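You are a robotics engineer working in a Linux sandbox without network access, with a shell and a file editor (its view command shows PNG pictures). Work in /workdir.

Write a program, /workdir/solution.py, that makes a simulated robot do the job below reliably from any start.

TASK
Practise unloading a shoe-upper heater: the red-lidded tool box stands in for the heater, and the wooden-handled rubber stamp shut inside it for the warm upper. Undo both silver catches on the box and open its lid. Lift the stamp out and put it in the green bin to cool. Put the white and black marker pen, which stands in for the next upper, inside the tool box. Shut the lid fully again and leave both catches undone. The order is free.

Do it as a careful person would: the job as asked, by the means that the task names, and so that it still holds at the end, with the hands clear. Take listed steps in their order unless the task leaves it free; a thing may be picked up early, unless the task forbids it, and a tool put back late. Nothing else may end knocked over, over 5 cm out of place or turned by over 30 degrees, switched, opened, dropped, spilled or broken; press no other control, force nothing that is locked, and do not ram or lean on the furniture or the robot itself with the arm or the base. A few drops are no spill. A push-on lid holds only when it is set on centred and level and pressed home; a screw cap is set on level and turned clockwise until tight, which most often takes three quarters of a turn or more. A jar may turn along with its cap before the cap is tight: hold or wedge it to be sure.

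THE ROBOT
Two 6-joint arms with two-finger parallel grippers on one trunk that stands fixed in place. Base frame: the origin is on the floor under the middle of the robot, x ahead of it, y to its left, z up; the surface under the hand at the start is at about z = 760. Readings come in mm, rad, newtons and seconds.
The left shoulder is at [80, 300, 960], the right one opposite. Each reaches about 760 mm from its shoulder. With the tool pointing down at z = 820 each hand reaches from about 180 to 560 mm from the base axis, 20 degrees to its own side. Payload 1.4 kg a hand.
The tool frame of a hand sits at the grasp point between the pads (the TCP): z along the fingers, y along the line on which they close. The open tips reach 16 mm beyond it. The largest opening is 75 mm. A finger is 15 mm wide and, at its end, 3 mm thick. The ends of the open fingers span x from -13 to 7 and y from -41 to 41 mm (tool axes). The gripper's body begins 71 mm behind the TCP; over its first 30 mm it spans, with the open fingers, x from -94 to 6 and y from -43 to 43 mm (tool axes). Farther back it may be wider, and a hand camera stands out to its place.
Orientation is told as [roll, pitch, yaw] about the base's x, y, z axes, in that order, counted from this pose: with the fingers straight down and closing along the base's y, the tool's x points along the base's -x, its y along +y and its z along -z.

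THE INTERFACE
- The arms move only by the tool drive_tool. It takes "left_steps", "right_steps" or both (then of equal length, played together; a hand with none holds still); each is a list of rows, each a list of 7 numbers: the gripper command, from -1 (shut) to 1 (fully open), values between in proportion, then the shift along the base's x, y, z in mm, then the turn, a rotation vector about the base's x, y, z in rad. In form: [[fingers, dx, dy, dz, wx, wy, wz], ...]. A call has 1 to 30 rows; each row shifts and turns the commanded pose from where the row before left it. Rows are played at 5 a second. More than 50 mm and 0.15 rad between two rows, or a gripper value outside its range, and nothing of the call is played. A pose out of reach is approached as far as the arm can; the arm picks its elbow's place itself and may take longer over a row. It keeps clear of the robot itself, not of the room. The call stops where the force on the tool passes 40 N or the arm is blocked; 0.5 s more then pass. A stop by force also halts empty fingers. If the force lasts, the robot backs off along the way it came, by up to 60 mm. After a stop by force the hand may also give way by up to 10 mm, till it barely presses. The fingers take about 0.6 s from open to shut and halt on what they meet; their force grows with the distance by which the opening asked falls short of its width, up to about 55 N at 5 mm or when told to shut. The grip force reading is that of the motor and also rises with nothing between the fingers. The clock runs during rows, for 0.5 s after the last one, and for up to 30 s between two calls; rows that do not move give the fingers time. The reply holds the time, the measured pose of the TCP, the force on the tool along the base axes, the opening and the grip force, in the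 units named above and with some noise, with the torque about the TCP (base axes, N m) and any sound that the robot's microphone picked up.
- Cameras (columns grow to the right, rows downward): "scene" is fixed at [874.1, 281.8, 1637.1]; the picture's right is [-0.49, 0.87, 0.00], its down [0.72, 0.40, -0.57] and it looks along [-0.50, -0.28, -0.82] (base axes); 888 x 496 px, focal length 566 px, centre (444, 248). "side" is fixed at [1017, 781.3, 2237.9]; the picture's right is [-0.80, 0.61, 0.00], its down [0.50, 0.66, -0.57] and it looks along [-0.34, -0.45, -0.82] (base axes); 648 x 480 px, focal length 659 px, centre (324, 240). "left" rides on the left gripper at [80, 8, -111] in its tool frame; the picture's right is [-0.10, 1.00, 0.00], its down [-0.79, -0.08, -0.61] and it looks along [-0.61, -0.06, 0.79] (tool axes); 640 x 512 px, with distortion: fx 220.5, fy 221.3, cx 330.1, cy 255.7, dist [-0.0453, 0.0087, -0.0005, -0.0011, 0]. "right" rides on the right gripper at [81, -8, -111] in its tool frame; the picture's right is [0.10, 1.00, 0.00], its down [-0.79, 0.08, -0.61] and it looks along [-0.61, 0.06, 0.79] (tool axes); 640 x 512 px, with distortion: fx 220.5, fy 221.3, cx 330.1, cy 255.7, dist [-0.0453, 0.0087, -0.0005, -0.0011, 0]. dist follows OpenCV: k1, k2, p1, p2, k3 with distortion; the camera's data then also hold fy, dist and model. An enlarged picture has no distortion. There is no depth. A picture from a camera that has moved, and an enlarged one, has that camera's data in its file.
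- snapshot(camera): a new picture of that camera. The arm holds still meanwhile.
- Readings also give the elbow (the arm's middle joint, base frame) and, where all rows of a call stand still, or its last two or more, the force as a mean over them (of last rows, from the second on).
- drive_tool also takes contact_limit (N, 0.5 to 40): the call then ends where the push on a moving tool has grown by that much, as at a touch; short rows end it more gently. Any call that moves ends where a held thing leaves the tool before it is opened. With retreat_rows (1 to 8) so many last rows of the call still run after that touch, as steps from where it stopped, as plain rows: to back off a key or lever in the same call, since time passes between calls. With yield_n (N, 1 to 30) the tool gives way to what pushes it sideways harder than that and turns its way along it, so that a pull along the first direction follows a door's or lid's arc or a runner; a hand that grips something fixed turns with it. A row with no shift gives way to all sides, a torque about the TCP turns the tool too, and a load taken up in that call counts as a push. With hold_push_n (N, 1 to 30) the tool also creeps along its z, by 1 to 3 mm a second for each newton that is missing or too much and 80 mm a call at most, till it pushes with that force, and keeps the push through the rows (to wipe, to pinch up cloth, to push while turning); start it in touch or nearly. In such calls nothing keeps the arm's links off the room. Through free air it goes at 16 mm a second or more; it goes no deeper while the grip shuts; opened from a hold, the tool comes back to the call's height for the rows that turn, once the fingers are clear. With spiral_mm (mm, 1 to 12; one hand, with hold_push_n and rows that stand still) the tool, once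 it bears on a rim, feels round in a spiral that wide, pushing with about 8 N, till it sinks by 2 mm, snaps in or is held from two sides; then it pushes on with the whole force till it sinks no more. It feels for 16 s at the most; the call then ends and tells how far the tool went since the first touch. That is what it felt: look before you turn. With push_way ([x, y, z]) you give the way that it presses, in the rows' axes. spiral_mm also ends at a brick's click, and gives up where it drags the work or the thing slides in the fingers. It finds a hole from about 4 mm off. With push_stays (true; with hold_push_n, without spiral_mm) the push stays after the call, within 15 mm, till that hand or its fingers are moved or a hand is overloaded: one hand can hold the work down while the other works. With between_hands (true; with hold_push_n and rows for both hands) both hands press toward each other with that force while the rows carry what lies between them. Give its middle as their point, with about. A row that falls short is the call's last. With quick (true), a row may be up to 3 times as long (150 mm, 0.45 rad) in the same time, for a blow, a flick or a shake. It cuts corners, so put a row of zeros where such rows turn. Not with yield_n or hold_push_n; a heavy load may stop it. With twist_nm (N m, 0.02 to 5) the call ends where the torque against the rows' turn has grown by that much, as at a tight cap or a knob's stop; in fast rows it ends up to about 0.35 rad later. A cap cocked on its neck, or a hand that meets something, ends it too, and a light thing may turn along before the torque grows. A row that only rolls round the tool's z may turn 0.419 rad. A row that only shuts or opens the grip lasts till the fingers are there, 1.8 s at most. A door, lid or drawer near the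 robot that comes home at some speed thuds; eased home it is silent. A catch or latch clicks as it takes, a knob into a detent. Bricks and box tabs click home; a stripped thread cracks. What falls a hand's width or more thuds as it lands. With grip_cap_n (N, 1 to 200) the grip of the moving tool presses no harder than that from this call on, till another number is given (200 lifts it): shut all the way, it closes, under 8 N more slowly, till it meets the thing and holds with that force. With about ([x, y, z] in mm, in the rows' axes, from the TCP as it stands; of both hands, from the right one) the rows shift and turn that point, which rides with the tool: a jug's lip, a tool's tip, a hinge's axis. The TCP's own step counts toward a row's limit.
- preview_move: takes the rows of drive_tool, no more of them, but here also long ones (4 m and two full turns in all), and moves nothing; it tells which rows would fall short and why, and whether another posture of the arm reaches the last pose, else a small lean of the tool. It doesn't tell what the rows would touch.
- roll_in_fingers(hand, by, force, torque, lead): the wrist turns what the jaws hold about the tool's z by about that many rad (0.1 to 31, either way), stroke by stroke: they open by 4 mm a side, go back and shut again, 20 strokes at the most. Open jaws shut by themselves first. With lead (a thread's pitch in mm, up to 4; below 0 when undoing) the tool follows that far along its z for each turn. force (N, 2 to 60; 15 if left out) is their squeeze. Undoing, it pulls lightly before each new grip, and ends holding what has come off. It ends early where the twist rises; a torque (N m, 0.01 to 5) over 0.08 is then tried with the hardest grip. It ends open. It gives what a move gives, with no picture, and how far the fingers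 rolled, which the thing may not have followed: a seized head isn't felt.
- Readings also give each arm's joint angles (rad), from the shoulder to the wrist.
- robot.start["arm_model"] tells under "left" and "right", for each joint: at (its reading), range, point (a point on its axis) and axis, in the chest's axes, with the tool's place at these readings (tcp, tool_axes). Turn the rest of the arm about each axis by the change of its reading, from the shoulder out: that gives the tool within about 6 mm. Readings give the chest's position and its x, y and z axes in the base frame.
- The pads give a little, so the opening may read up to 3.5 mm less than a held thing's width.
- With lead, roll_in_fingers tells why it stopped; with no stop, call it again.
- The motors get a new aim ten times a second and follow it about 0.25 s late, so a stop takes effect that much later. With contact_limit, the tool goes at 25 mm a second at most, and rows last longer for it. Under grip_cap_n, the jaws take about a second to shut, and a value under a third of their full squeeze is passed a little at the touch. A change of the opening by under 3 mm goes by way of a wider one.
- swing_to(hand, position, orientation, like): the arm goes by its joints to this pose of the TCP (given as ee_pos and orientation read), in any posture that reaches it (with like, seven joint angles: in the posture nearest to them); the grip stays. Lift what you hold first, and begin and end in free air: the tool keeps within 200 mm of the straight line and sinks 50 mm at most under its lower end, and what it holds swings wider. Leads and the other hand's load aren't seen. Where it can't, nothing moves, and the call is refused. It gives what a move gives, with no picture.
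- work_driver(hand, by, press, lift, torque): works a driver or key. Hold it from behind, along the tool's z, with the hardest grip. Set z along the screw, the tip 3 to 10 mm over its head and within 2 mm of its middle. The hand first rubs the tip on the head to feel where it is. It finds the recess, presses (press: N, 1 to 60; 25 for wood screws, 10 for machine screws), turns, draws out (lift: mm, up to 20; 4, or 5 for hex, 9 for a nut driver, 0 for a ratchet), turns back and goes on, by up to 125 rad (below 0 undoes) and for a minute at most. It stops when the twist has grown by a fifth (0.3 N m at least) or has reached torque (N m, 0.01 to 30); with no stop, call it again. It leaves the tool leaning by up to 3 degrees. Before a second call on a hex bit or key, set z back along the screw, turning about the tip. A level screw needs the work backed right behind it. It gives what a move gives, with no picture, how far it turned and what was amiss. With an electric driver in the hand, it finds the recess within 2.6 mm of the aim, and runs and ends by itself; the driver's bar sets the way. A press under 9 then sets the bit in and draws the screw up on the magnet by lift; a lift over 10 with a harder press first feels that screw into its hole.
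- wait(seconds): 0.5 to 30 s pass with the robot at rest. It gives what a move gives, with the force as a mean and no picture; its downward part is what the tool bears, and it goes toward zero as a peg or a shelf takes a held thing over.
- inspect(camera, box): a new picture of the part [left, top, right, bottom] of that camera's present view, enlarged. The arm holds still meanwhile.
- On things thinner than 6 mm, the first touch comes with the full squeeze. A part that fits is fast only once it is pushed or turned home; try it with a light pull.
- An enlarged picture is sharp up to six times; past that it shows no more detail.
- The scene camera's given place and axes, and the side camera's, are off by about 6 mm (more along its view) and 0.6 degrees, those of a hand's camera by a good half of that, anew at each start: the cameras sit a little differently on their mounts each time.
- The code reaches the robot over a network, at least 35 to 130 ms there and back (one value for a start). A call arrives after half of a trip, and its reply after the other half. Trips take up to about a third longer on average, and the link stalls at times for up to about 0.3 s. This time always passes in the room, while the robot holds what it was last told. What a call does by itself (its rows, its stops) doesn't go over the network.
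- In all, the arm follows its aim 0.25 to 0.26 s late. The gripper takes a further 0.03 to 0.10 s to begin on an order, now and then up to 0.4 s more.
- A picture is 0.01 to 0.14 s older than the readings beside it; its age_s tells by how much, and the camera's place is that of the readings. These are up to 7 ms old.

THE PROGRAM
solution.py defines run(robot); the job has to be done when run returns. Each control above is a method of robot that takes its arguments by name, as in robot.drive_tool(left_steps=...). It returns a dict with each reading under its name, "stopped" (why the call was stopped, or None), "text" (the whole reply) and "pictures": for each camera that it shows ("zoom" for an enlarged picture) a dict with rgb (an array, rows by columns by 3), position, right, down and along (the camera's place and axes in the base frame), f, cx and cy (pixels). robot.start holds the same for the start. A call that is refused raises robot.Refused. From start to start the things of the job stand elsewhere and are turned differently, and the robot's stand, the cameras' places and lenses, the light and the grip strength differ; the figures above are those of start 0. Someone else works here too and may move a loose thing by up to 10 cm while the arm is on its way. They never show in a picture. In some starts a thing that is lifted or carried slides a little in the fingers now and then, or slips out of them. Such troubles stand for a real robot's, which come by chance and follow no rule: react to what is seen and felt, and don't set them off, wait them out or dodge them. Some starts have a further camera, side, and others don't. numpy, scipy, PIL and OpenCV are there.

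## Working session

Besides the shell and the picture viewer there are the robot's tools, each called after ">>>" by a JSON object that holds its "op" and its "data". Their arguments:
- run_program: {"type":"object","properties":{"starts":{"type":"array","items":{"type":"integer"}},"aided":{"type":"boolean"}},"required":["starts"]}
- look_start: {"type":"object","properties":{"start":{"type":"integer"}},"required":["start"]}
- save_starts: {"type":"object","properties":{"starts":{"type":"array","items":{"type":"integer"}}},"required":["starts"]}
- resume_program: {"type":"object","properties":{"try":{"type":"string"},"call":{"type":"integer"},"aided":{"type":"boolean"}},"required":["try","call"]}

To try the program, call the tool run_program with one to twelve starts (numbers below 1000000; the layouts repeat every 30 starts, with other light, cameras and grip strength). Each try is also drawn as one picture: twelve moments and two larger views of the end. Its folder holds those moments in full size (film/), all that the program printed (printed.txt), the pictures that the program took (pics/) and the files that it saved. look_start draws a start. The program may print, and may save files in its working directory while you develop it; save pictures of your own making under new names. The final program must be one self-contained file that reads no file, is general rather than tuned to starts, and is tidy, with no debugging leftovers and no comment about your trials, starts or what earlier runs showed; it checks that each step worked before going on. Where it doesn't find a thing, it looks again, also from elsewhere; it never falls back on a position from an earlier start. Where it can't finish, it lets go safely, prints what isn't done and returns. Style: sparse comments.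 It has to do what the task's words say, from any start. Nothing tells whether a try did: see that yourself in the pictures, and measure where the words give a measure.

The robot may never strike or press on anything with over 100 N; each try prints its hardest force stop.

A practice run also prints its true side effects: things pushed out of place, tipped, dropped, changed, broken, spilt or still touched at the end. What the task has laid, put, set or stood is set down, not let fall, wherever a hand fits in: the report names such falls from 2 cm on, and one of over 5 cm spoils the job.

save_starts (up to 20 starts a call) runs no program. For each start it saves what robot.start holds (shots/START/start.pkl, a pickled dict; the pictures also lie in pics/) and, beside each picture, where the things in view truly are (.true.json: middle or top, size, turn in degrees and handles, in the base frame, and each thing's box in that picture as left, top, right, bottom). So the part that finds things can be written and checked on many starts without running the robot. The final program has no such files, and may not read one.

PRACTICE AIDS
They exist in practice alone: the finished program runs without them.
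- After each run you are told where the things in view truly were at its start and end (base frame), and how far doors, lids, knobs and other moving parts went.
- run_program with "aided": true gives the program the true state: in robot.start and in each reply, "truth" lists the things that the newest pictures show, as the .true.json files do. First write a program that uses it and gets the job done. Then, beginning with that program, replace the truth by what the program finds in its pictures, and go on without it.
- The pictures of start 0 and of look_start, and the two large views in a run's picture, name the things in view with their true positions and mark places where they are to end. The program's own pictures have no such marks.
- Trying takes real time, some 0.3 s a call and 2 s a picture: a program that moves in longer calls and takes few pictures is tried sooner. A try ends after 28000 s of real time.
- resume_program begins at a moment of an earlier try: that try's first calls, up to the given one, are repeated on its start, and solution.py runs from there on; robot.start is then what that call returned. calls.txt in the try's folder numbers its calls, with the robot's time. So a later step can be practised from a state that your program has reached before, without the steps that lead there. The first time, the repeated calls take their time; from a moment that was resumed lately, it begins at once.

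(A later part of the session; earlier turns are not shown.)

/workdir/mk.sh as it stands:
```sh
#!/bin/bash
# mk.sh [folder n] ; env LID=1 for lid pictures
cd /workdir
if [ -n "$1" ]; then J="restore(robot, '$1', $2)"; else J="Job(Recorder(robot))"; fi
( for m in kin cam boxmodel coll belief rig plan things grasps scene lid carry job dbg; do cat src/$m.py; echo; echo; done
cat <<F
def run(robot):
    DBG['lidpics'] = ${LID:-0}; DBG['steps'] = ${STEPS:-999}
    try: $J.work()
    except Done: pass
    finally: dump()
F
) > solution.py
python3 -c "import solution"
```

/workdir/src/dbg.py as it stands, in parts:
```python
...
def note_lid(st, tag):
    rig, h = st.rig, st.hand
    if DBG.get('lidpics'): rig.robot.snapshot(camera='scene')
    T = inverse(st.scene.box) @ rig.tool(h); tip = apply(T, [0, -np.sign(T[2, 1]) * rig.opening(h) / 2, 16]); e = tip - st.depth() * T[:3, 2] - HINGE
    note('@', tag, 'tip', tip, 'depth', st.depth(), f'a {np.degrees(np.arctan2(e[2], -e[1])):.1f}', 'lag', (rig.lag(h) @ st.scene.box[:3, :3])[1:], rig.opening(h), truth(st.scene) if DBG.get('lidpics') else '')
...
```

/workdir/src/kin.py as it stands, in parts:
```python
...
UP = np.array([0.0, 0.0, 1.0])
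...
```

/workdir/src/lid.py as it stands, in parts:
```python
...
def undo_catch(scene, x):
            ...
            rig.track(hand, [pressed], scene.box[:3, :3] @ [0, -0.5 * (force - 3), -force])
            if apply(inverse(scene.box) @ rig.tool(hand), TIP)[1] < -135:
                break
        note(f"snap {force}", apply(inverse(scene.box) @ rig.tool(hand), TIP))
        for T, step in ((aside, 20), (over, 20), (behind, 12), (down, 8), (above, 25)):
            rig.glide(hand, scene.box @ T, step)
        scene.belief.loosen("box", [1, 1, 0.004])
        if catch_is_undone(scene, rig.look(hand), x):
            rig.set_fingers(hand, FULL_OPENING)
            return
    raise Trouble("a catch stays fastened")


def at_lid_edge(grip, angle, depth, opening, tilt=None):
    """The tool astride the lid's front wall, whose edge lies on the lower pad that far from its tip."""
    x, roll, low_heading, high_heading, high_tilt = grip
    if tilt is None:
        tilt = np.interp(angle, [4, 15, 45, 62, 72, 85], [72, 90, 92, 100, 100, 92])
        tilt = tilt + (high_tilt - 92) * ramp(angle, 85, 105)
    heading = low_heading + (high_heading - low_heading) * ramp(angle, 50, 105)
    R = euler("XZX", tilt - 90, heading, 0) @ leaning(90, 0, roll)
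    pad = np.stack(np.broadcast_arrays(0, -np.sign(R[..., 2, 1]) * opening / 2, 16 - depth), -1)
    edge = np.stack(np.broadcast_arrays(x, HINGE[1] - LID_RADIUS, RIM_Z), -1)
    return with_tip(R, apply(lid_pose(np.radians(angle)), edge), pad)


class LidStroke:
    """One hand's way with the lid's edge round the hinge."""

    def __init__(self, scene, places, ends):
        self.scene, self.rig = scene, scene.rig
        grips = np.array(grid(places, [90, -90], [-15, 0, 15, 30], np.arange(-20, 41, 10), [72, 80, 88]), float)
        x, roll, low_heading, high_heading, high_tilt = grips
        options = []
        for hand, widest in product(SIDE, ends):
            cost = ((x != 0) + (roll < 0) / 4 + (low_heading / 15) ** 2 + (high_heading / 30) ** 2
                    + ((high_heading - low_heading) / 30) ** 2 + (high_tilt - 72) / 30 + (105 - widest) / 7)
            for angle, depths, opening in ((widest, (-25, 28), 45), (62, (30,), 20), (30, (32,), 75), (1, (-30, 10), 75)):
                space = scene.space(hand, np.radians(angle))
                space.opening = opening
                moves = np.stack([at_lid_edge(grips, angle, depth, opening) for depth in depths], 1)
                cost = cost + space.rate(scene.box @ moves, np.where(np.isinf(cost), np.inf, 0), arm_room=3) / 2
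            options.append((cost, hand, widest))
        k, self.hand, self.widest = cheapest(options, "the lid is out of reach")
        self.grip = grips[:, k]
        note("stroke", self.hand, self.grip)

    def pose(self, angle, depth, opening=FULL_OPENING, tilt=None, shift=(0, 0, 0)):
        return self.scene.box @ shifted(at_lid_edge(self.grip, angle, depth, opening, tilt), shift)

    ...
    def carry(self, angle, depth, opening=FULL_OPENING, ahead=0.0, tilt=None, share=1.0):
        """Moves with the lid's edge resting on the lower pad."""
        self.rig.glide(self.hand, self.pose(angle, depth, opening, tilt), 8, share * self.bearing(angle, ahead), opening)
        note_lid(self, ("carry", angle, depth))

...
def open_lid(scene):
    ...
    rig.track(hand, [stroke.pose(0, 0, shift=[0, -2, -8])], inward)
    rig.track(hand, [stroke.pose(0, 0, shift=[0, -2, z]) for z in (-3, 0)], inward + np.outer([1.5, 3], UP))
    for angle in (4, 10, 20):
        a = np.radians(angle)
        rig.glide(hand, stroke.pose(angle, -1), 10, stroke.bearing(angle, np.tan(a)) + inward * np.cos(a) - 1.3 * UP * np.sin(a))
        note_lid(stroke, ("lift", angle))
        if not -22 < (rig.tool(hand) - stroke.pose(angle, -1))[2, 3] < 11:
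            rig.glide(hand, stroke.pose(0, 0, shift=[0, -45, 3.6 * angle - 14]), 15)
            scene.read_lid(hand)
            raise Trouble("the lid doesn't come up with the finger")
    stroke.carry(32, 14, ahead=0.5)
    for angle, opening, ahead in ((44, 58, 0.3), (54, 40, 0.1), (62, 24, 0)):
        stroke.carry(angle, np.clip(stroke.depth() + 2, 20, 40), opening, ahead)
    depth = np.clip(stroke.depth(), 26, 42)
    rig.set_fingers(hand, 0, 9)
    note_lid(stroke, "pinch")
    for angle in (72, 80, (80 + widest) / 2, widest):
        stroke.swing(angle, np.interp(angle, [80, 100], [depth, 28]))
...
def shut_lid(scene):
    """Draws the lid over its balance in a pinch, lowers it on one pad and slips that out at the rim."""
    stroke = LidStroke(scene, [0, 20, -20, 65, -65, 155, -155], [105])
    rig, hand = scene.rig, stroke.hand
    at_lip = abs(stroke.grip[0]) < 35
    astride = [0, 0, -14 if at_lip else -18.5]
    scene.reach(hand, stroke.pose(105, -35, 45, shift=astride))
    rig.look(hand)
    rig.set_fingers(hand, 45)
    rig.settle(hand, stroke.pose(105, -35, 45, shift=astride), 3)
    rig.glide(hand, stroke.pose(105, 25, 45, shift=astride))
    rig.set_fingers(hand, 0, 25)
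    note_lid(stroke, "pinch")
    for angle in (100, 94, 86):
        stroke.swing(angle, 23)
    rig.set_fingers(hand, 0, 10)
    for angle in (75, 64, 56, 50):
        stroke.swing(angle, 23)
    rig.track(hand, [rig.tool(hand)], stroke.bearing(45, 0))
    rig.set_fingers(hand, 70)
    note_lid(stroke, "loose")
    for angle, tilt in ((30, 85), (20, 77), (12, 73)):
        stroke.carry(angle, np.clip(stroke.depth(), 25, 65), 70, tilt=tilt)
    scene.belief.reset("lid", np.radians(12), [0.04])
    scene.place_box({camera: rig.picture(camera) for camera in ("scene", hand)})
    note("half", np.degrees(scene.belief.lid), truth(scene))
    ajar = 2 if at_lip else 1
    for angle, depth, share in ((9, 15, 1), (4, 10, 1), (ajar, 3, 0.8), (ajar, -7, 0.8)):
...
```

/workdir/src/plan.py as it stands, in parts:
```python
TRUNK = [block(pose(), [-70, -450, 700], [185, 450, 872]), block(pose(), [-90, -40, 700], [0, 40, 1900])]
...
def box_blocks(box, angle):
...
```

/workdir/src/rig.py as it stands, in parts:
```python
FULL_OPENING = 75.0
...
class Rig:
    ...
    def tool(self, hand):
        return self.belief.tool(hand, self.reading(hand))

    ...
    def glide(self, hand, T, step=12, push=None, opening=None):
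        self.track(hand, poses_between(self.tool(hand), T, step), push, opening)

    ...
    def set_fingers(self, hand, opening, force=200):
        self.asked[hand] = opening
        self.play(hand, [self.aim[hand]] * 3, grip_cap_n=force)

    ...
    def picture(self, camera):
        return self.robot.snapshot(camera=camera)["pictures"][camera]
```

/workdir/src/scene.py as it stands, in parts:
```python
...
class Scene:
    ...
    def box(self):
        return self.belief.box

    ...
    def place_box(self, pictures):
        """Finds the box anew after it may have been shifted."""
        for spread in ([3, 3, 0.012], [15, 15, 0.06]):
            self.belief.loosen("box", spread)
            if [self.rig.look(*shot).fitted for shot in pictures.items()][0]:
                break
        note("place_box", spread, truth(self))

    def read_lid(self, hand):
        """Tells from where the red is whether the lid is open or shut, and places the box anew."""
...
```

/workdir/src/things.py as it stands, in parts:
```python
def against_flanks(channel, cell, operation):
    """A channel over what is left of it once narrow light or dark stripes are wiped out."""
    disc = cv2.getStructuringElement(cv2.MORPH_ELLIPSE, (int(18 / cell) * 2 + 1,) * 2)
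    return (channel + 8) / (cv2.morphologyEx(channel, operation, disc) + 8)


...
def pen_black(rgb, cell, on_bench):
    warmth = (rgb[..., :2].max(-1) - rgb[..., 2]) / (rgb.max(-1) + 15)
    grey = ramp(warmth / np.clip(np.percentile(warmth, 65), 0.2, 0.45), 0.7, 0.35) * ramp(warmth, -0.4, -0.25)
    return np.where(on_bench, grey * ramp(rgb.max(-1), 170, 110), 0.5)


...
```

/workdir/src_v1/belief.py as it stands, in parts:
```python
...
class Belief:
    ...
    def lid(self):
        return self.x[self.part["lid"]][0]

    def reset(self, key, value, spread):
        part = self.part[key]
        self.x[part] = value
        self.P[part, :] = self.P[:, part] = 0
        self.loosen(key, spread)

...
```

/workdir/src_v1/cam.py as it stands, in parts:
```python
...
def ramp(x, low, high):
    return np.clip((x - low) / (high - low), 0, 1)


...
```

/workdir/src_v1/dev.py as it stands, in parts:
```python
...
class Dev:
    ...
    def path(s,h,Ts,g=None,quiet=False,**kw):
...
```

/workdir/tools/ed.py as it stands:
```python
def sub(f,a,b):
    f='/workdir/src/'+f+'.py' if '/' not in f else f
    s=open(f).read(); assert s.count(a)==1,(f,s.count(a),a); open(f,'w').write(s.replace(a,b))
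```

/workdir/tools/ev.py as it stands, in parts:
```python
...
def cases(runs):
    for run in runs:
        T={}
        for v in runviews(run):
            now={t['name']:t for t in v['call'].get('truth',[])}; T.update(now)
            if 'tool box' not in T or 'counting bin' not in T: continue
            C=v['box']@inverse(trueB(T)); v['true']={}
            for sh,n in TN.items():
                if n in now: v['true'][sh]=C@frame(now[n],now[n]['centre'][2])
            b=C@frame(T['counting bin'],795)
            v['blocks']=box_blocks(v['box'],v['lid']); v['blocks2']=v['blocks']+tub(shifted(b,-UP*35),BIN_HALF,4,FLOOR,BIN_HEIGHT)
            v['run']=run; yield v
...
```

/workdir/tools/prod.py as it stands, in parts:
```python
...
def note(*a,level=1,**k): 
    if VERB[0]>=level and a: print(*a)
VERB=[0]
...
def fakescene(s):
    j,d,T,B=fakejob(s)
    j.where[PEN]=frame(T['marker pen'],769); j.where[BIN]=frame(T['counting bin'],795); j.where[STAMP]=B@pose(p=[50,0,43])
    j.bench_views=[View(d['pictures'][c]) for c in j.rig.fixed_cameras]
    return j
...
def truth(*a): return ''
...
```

```bash
cd /workdir && python3 - <<'E'
import sys; sys.path.insert(0,'tools')
from ed import sub
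s=open('src/lid.py').read()
a=s.index('    rig.set_fingers(hand, 70)'); b=s.index('    scene.read_lid(hand)\n    if scene.lid_is_open')
s=s[:a]+'''    rig.set_fingers(hand, FULL_OPENING)
    note_lid(stroke, "loose")
    # Only a steep pad slides under the edge without dragging the box along.
    for angle, tilt in ((30, 75), (22, 56)):
        stroke.carry(angle, np.clip(stroke.depth(), 25, 65), tilt=tilt)
    stroke.carry(20, 24, tilt=55, ahead=0.2)
    scene.belief.reset("lid", np.radians(20), [0.05])
    scene.place_box({camera: rig.picture(camera) for camera in ("scene", hand)})
    note("half", np.degrees(scene.belief.lid), truth(scene))
    ajar = 2 if at_lip else 1.2
    for angle, depth, tilt in ((14, 12, 58), (6, 8, 65), (ajar, 5, 70)):
        stroke.carry(angle, depth, tilt=tilt)
    for depth in (-7, -14, -22, -32):
        stroke.carry(ajar, depth, tilt=70, share=0.8)
        below = stroke.pose(0, depth + 1, tilt=70, shift=-9 * UP)
        rig.glide(hand, below, 1.5, -0.5 * UP)
        note_lid(stroke, "down")
        if rig.tool(hand)[2, 3] < below[2, 3] + 6:
            break
    rig.glide(hand, stroke.pose(0, -50), 12)
'''+s[b:]
open('src/lid.py','w').write(s)
sub('lid','''            for angle, depths, opening in ((widest, (-25, 28), 45), (62, (30,), 20), (30, (32,), 75), (1, (-30, 10), 75)):
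''','''            for angle, depths, opening, tilt in ((widest, (-25, 28), 45, None), (62, (30,), 20, None), (30, (32,), 75, None),
                                                 (20, (20,), 75, low_tilt), (1, (-30, 10), 75, None)):
''')
sub('lid','at_lid_edge(grips, angle, depth, opening) for','at_lid_edge(grips, angle, depth, opening, tilt) for')
sub('lid','def __init__(self, scene, places, ends):','def __init__(self, scene, places, ends, low_tilt=None):')
sub('lid','155, -155], [105])','155, -155], [105], 55)')
E
cat > tools/t9.py <<'E'
import prod
from prod import *
seen=set()
for s in range(30):
    j=fakescene(s); key=tuple(j.box[:2,3].round(-1))
    if key in seen: continue
    seen.add(key); VERB[0]=1; print(s,key)
    try: LidStroke(j,[0, 20, -20, 65, -65, 155, -155], [105], 55)
    except Trouble as e: print(e)
E
cd tools; python3 t9.py | tr '\n' ' ' | sed 's/cheapest the lid is out of reach//g; s/np.float64//g; s/  */ /g; s/\] \([0-9]* (\)/]\n\1/g'
```

```text
0 ((580.0), (60.0)) [1.0, 6.0] stroke left [ 0. -90. 0. 0. 88.]
2 ((540.0), (100.0)) [0.4, inf] stroke left [ 0. 90. 0. 0. 80.]
4 ((620.0), (100.0)) [1.5, inf] stroke left [-155. 90. 0. 0. 88.]
5 ((610.0), (20.0)) [inf, 5.8] stroke right [155. 90. 30. 20. 72.]
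10 ((580.0), (130.0)) [0.6, inf] stroke left [ 0. 90. 0. 10. 80.]
11 ((540.0), (20.0)) [0.7, 6.1] stroke left [ 0. -90. 0. 0. 80.]
13 ((510.0), (60.0)) [0.2, inf] stroke left [ 0. 90. 0. 0. 72.]
17 ((580.0), (-10.0)) [inf, 5.7] stroke right [ 0. 90. 30. 30. 80.]
18 ((610.0), (100.0)) [1.4, 5.9] stroke left [ 0. -90. 0. 0. 88.]
20 ((650.0), (130.0)) [1.5, 6.7] stroke left [155. -90. 0. 0. 80.]
27 ((560.0), (50.0)) [0.8, 1.5] stroke left [ 0. 90. 0. 0. 80.] 
```

View /workdir/v/a.png

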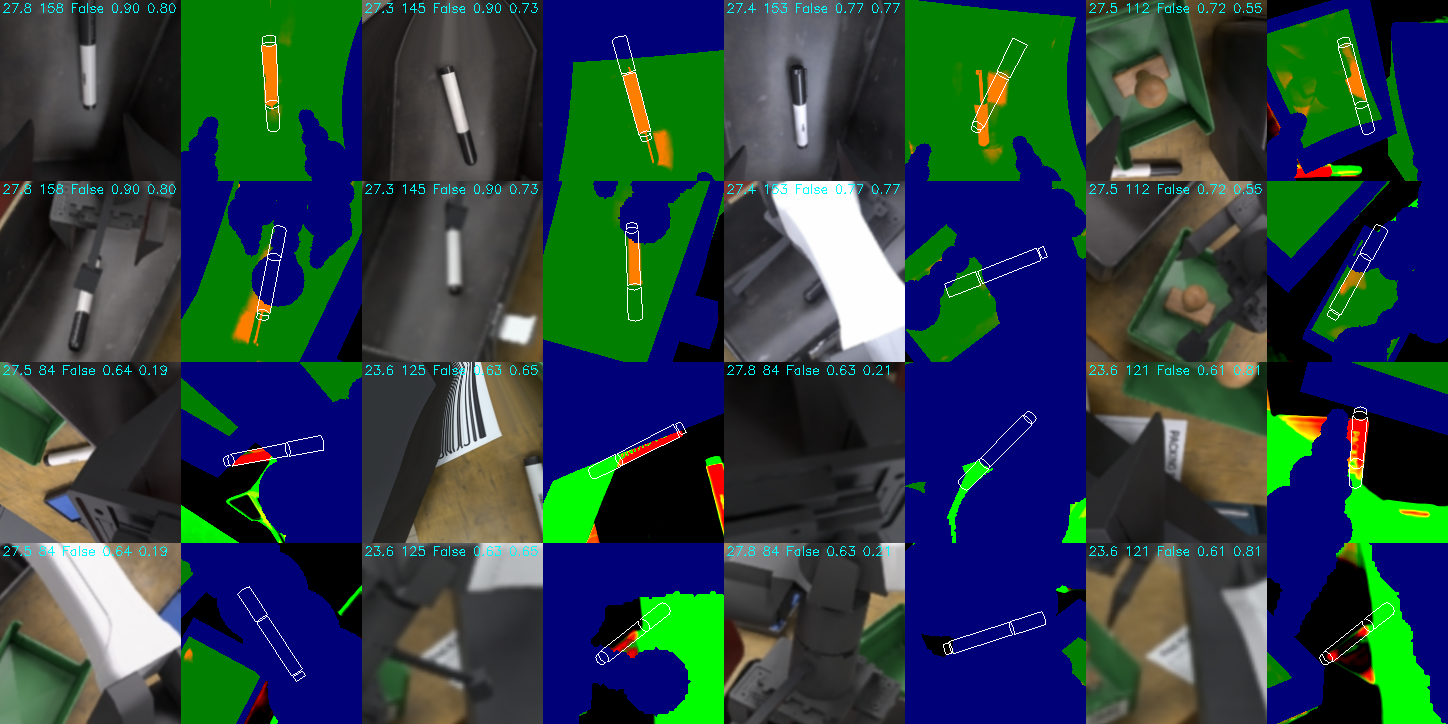

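```bash
cd /workdir && python3 - <<'E'
import sys; sys.path.insert(0,'tools')
from ed import sub
sub('things','''    return np.where(on_bench, grey * ramp(rgb.max(-1), 170, 110), 0.5)
''','''    darker = ramp(against_flanks(rgb[..., 0], cell, cv2.MORPH_CLOSE), 0.75, 0.55)
    return grey * ramp(rgb.max(-1), 170, 110) * np.where(on_bench, 1, (1 + darker) / 2)
''')
sub('/workdir/tools/ev.py',"v['blocks']=box_blocks(v['box'],v['lid'])","v['blocks']=box_blocks(v['box'],v['lid'])+TRUNK")
E
LID=1 STEPS=1 ./mk.sh 027_start2 226
```

```text
(no output)
```

>>> {"op": "resume_program", "data": {"try": "027_start2", "call": 226, "aided": true}}

```text
start 2: the program ran to its end; ended at 448 s after 54 calls; force stops 0; side effects: none; picture: runs/030_start2/film.png
truly, at the start (base frame, mm): left tool box catch middle [539.0, 256.0, 880.0], turned to 0.1 degrees (shut 0.0, open 80.0); right tool box catch middle [381.0, 97.0, 880.0], turned to 0.1 degrees (shut 0.0, open 80.0); tool box lid middle [539.0, 97.0, 927.0], turned to -0.0 degrees (shut 0.0, open 105.0); rubber stamp middle [506.0, 60.0, 803.0], turned -135.0 degrees; counting bin middle [293.0, -103.0, 795.0], turned 14.0 degrees; marker pen middle [538.0, -134.0, 769.0], turned 35.0 degrees; tool box middle [539.0, 97.0, 821.0], turned -135.0 degrees; ink pad middle [403.0, -332.0, 768.0], turned -135.0 degrees; battery fan speed dial middle [547.0, -433.0, 807.0], turned to 0.0 degrees (shut 0.0, open 120.0); battery fan middle [541.0, -503.0, 959.0], turned 175.0 degrees; battery fan vanes middle [544.0, -462.0, 1025.0], turned to 0.0 degrees (shut 0.0, open 180.0); paper packing slip middle [125.0, -175.0, 760.0], its own corners [[137.0, -85.0, 761.0], [36.0, -193.0, 760.0], [113.0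, -265.0, 760.0], [214.0, -156.0, 761.0]], 100% lying open; reject bin middle [697.0, -378.0, 805.0], turned -135.0 degrees; rusty small nut middle [693.0, -403.0, 769.0], turned -90.0 degrees; rusty lock nut middle [711.0, -364.0, 770.0], turned -115.0 degrees; small washer middle [743.0, -238.0, 765.0], turned -106.0 degrees
truly, at the end (base frame, mm): left tool box catch middle [524.0, 270.0, 854.0], turned to 80.0 degrees (shut 0.0, open 80.0); right tool box catch middle [366.0, 111.0, 854.0], turned to 80.0 degrees (shut 0.0, open 80.0); tool box lid middle [534.0, 102.0, 927.0], turned to -0.0 degrees (shut 0.0, open 105.0); rubber stamp middle [327.0, -83.0, 780.0], turned -68.0 degrees; counting bin middle [324.0, -84.0, 795.0], turned 20.0 degrees; tool box middle [534.0, 103.0, 821.0], turned -135.0 degrees; battery fan vanes middle [544.0, -462.0, 1025.0], turned to 0.0 degrees (shut 0.0, open 180.0); ink pad middle [403.0, -332.0, 768.0], turned -135.0 degrees; battery fan middle [541.0, -503.0, 959.0], turned 175.0 degrees; battery fan speed dial middle [547.0, -433.0, 807.0], turned to 0.0 degrees (shut 0.0, open 120.0); paper packing slip middle [125.0, -175.0, 760.0], its own corners [[137.0, -85.0, 761.0], [36.0, -193.0, 760.0], [113.0, -265.0, 760.0], [214.0, -156.0, 761.0]], 100% lying open
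truly, parts that move: left tool box catch turns from 0 (shut) to 80 (open) degrees: 0.1 at the start, 0.1 to 80 on the way, 80 at the end; right tool box catch turns from 0 (shut) to 80 (open) degrees: 0.1 at the start, 0.1 to 80 on the way, 80 at the end; tool box lid turns from 0 (shut) to 105 (open) degrees: -0 at the start, -0 to 105 on the way, -0 at the end; battery fan speed dial turns from 0 (shut) to 120 (open) degrees: 0 at the start, 0 to 0 on the way, 0 at the end; battery fan vanes turns from 0 (shut) to 180 (open) degrees: 0 at the start, 0 to 0 on the way, 0 at the end
```

```bash
cd /workdir && ./nn 30 254 | cut -c1-140; LID=1 STEPS=1 ./mk.sh 027_start5 157
```

```text
254 @ ('carry', 22, (51)) tip [2.4 -42.1 182.5] depth 49 a 24.2 lag [-5.5 -7.3] 75.0 true [536 100] -135.0 [80.0, 80.0, 24.2]
256 @ ('carry', 20, 24) tip [1.7 -65.4 187.3] depth 26 a 22.0 lag [0.4 -11.5] 75.0 true [536 101] -135.0 [80.0, 80.0, 22.7]
258 place_box [3, 3, 0.012] box [535.1 102.7] -134.5 true [536 101] -135.0 [80.0, 80.0, 22.7]
258 half 22.28866101646611 box [535.1 102.7] -134.5 true [536 101] -135.0 [80.0, 80.0, 22.7]
260 @ ('carry', 14, 12) tip [2.8 -83.8 173] depth 12 a 15.5 lag [-2.2 -14] 75.0 true [536 101] -135.0 [80.0, 80.0, 15.7]
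262 @ ('carry', 6, 8) tip [2.8 -92 149] depth 9 a 7.9 lag [-2.1 -6.6] 75.0 true [536 101] -135.0 [80.0, 80.0, 8.2]
264 @ ('carry', 2, 5) tip [3.1 -94.5 136.3] depth 7 a 4.1 lag [0 -6] 75.0 true [536 101] -135.0 [80.0, 80.0, 4.1]
266 @ ('carry', 2, -7) tip [3.1 -107.2 135.2] depth 0 a 3.0 lag [0.7 -10.9] 75.0 true [536 101] -135.0 [80.0, 80.0, 2.6]
267 heard thud
268 @ down tip [4 -109.9 125.2] depth 0 a 0.3 lag [0 15.1] 75.0 true [536 101] -135.0 [80.0, 80.0, -0.0]
270 @ ('carry', 2, -14) tip [3.3 -114.7 138.5] depth 0 a 3.7 lag [-3.1 -14.6] 75.2 true [536 101] -135.0 [80.0, 80.0, 2.7]
272 @ down tip [3 -117.4 119.4] depth 0 a -1.2 lag [0.1 7] 75.2 true [536 101] -135.0 [80.0, 80.0, -0.0]
276 read_lid [0.95, 0.02]
276 place_box [3, 3, 0.012] box [535.1 102.5] -134.5 true [536 101] -135.0 [80.0, 80.0, -0.0]
278 catch 112.0 0.87 box [534.8 102.5] -134.5 true [536 101] -135.0 [80.0, 80.0, -0.0]
280 catch -112.0 0.84 box [534.6 102.8] -134.5 true [536 101] -135.0 [80.0, 80.0, -0.0]
280 == checkpoint
```

>>> {"op": "resume_program", "data": {"try": "027_start5", "call": 157, "aided": true}}

```text
start 5: the program ran to its end; ended at 294 s after 64 calls; force stops 0; side effects: none; picture: runs/031_start5/film.png
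truly, at the start (base frame, mm): left tool box catch middle [610.0, 185.0, 880.0], turned to 0.1 degrees (shut 0.0, open 80.0); right tool box catch middle [451.0, 27.0, 880.0], turned to 0.1 degrees (shut 0.0, open 80.0); tool box lid middle [610.0, 26.0, 927.0], turned to -0.0 degrees (shut 0.0, open 105.0); counting bin middle [368.0, -141.0, 795.0], turned 58.0 degrees; marker pen middle [454.0, -256.0, 769.0], turned 30.0 degrees; tool box middle [610.0, 27.0, 821.0], turned -135.0 degrees; ink pad middle [474.0, -403.0, 768.0], turned -135.0 degrees; paper packing slip middle [196.0, -245.0, 760.0], its own corners [[208.0, -155.0, 761.0], [107.0, -264.0, 760.0], [184.0, -335.0, 760.0], [285.0, -227.0, 761.0]], 100% lying open; battery fan speed dial middle [617.0, -504.0, 807.0], turned to 0.0 degrees (shut 0.0, open 120.0); battery fan middle [611.0, -574.0, 959.0], turned 175.0 degrees; battery fan vanes middle [615.0, -533.0, 1025.0], turned to 0.0 degrees (shut 0.0, open 180.0); reject bin middle [767.0, -449.0, 805.0], turned -135.0 degrees; rusty small nut middle [764.0, -474.0, 769.0], turned -90.0 degrees; rusty lock nut middle [781.0, -435.0, 770.0], turned -115.0 degrees; small washer middle [823.0, -338.0, 765.0], turned -113.0 degrees
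truly, at the end (base frame, mm): left tool box catch middle [596.0, 197.0, 854.0], turned to 80.0 degrees (shut 0.0, open 80.0); right tool box catch middle [436.0, 40.0, 854.0], turned to 80.0 degrees (shut 0.0, open 80.0); tool box lid middle [604.0, 29.0, 927.0], turned to -0.0 degrees (shut 0.0, open 105.0); rubber stamp middle [370.0, -141.0, 803.0], turned -117.0 degrees; counting bin middle [367.0, -142.0, 795.0], turned 58.0 degrees; tool box middle [604.0, 30.0, 821.0], turned -135.0 degrees; battery fan vanes middle [615.0, -533.0, 1025.0], turned to 0.0 degrees (shut 0.0, open 180.0); ink pad middle [474.0, -403.0, 768.0], turned -135.0 degrees; paper packing slip middle [196.0, -245.0, 760.0], its own corners [[208.0, -155.0, 761.0], [107.0, -264.0, 760.0], [184.0, -335.0, 760.0], [285.0, -227.0, 761.0]], 100% lying open; washer middle [936.0, 220.0, 772.0], turned -34.0 degrees; washer middle [938.0, 229.0, 771.0], turned 71.0 degrees; battery fan middle [611.0, -574.0, 959.0], turned 175.0 degrees; washer middle [939.0, 204.0, 768.0], turned 35.0 degrees; washer middle [940.0, 237.0, 771.0], turned -122.0 degrees; washer middle [944.0, 247.0, 768.0], turned -10.0 degrees; battery fan speed dial middle [617.0, -504.0, 807.0], turned to 0.0 degrees (shut 0.0, open 120.0)
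truly, parts that move: left tool box catch turns from 0 (shut) to 80 (open) degrees: 0.1 at the start, 0.1 to 80 on the way, 80 at the end; right tool box catch turns from 0 (shut) to 80 (open) degrees: 0.1 at the start, 0.1 to 80 on the way, 80 at the end; tool box lid turns from 0 (shut) to 105 (open) degrees: -0 at the start, -0 to 105 on the way, -0 at the end; battery fan speed dial turns from 0 (shut) to 120 (open) degrees: 0 at the start, 0 to 0 on the way, 0 at the end; battery fan vanes turns from 0 (shut) to 180 (open) degrees: 0 at the start, 0 to 0 on the way, 0 at the end
```

```bash
cd /workdir && ./nn 31 181 | cut -c1-140
```

```text
182 @ loose tip [147.1 5.7 270.7] depth 60 a 42.7 lag [-0.8 -4.8] 75.0 true [608 27] -135.0 [80.0, 80.0, 43.5]
184 @ ('carry', 30, (60)) tip [129.3 -21.9 213.1] depth 62 a 29.7 lag [2.6 -13.2] 75.0 true [608 28] -135.0 [80.0, 80.0, 28.6]
186 @ ('carry', 22, (62)) tip [122.9 -44.7 183.3] depth 54 a 23.8 lag [-6 -2.6] 75.0 true [608 27] -135.0 [80.0, 80.0, 24.3]
188 @ ('carry', 20, 24) tip [140.2 -67.9 183.8] depth 29 a 20.7 lag [0.6 -14.4] 75.0 true [607 27] -135.0 [80.0, 80.0, 21.5]
190 place_box [3, 3, 0.012] box [612.8 23.9] -135.2 true [607 27] -135.0 [80.0, 80.0, 21.5]
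190 half 20.651208097968695 box [612.8 23.9] -135.2 true [607 27] -135.0 [80.0, 80.0, 21.5]
192 @ ('carry', 14, 12) tip [146.6 -85.9 171.7] depth 12 a 14.8 lag [-0.6 -9.3] 75.0 true [607 28] -135.0 [80.0, 80.0, 15.7]
194 @ ('carry', 6, 8) tip [149.8 -93 147.8] depth 9 a 7.5 lag [0.1 -5.9] 75.0 true [607 28] -135.0 [80.0, 80.0, 8.0]
196 @ ('carry', 1.2, 5) tip [152.1 -95.7 129.8] depth 8 a 2.2 lag [1 -7.8] 75.0 true [607 28] -135.0 [80.0, 80.0, 2.5]
198 @ ('carry', 1.2, -7) tip [155.7 -103.5 130] depth 0 a 1.7 lag [3.6 -15.4] 75.0 true [607 28] -135.0 [80.0, 80.0, 1.7]
200 @ down tip [155.2 -105.4 127.5] depth 0 a 0.9 lag [2.6 19] 74.5 true [607 28] -135.0 [80.0, 80.0, 1.7]
202 @ ('carry', 1.2, -14) tip [159.4 -110.1 131.5] depth 0 a 2.0 lag [3.9 -16.6] 74.7 true [606 28] -135.0 [80.0, 80.0, 1.5]
204 @ down tip [159.4 -111.4 128.9] depth 0 a 1.3 lag [2.2 18.4] 74.8 true [606 28] -135.0 [80.0, 80.0, 1.5]
206 @ ('carry', 1.2, -22) tip [163.9 -116.3 132.8] depth 0 a 2.3 lag [4.2 -17.4] 74.9 true [606 28] -135.0 [80.0, 80.0, 1.3]
208 @ down tip [163.9 -118.2 129.9] depth 0 a 1.5 lag [1.9 16.9] 74.7 true [606 28] -135.0 [80.0, 80.0, 1.3]
210 @ ('carry', 1.2, -32) tip [170.7 -125.8 134.4] depth 0 a 2.6 lag [2.4 -19] 75.0 true [605 27] -135.0 [80.0, 80.0, 0.9]
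212 @ down tip [170.5 -126.4 131.4] depth 0 a 1.8 lag [1.9 15.7] 74.8 true [605 27] -135.0 [80.0, 80.0, 0.8]
216 read_lid [0.95, 0.1]
216 place_box [3, 3, 0.012] box [610.3 24.5] -135.4 true [605 27] -135.0 [80.0, 80.0, -0.0]
219 catch 112.0 0.89 box [610.3 24.5] -135.4 true [605 27] -135.0 [80.0, 80.0, -0.0]
221 catch -112.0 0.85 box [610.3 24.7] -135.4 true [605 27] -135.0 [80.0, 80.0, -0.0]
221 == checkpoint
```

```bash
cd /workdir && ls && wc -l src/*.py && cat mk.sh && cat nn sm
```

```text
mk.sh
nn
notes.txt
pics
runs
shots
sm
solution.py
src
src_v0
src_v1
start0
tools
v
  162 src/belief.py
  153 src/boxmodel.py
   76 src/cam.py
  202 src/carry.py
   53 src/coll.py
   72 src/dbg.py
   69 src/grasps.py
  127 src/job.py
  119 src/kin.py
  204 src/lid.py
   99 src/plan.py
  140 src/rig.py
  157 src/scene.py
  203 src/things.py
 1836 total
#!/bin/bash
# mk.sh [folder n] ; env LID=1 for lid pictures
cd /workdir
if [ -n "$1" ]; then J="restore(robot, '$1', $2)"; else J="Job(Recorder(robot))"; fi
( for m in kin cam boxmodel coll belief rig plan things grasps scene lid carry job dbg; do cat src/$m.py; echo; echo; done
cat <<F
def run(robot):
    DBG['lidpics'] = ${LID:-0}; DBG['steps'] = ${STEPS:-999}
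    try: $J.work()
    except Done: pass
    finally: dump()
F
) > solution.py
python3 -c "import solution"
#!/bin/bash
# nn RUN[.START] [from] [to]
r=${1%%.*}; s='*'; [[ $1 == *.* ]] && s=${1##*.}
d=$(ls -d /workdir/runs/$(printf %03d $r)_start$s); grep -Ev "fit n=|settle [0-3]|match 0\.[0-3]|cheapest" $d/notes.txt | awk -v a=${2:-0} -v b=${3:-9999} '$1>=a && $1<=b' | sed -E 's/ +/ /g; s/\[ /[/g; s/ \]/]/g; s/\.([] ,])/\1/g; s/np\.int64//' | sed -E 's/np.(int|float)64//g' | sed -E "/@/s/box \[[^]]*\] -[0-9.]* true/true/" | cut -c1-170
#!/bin/bash
# sm RUN : summary of each start
for d in /workdir/runs/$(printf %03d $1)_*; do echo "-- ${d##*/}"; /workdir/nn $1.${d##*start} | grep -E "${2:-TROUBLE|gripped|taken|set down|heard|stopped|stroke|pen False|stamp False|None}" | cut -c1-75 | tr '\n' ';'; echo; done
```

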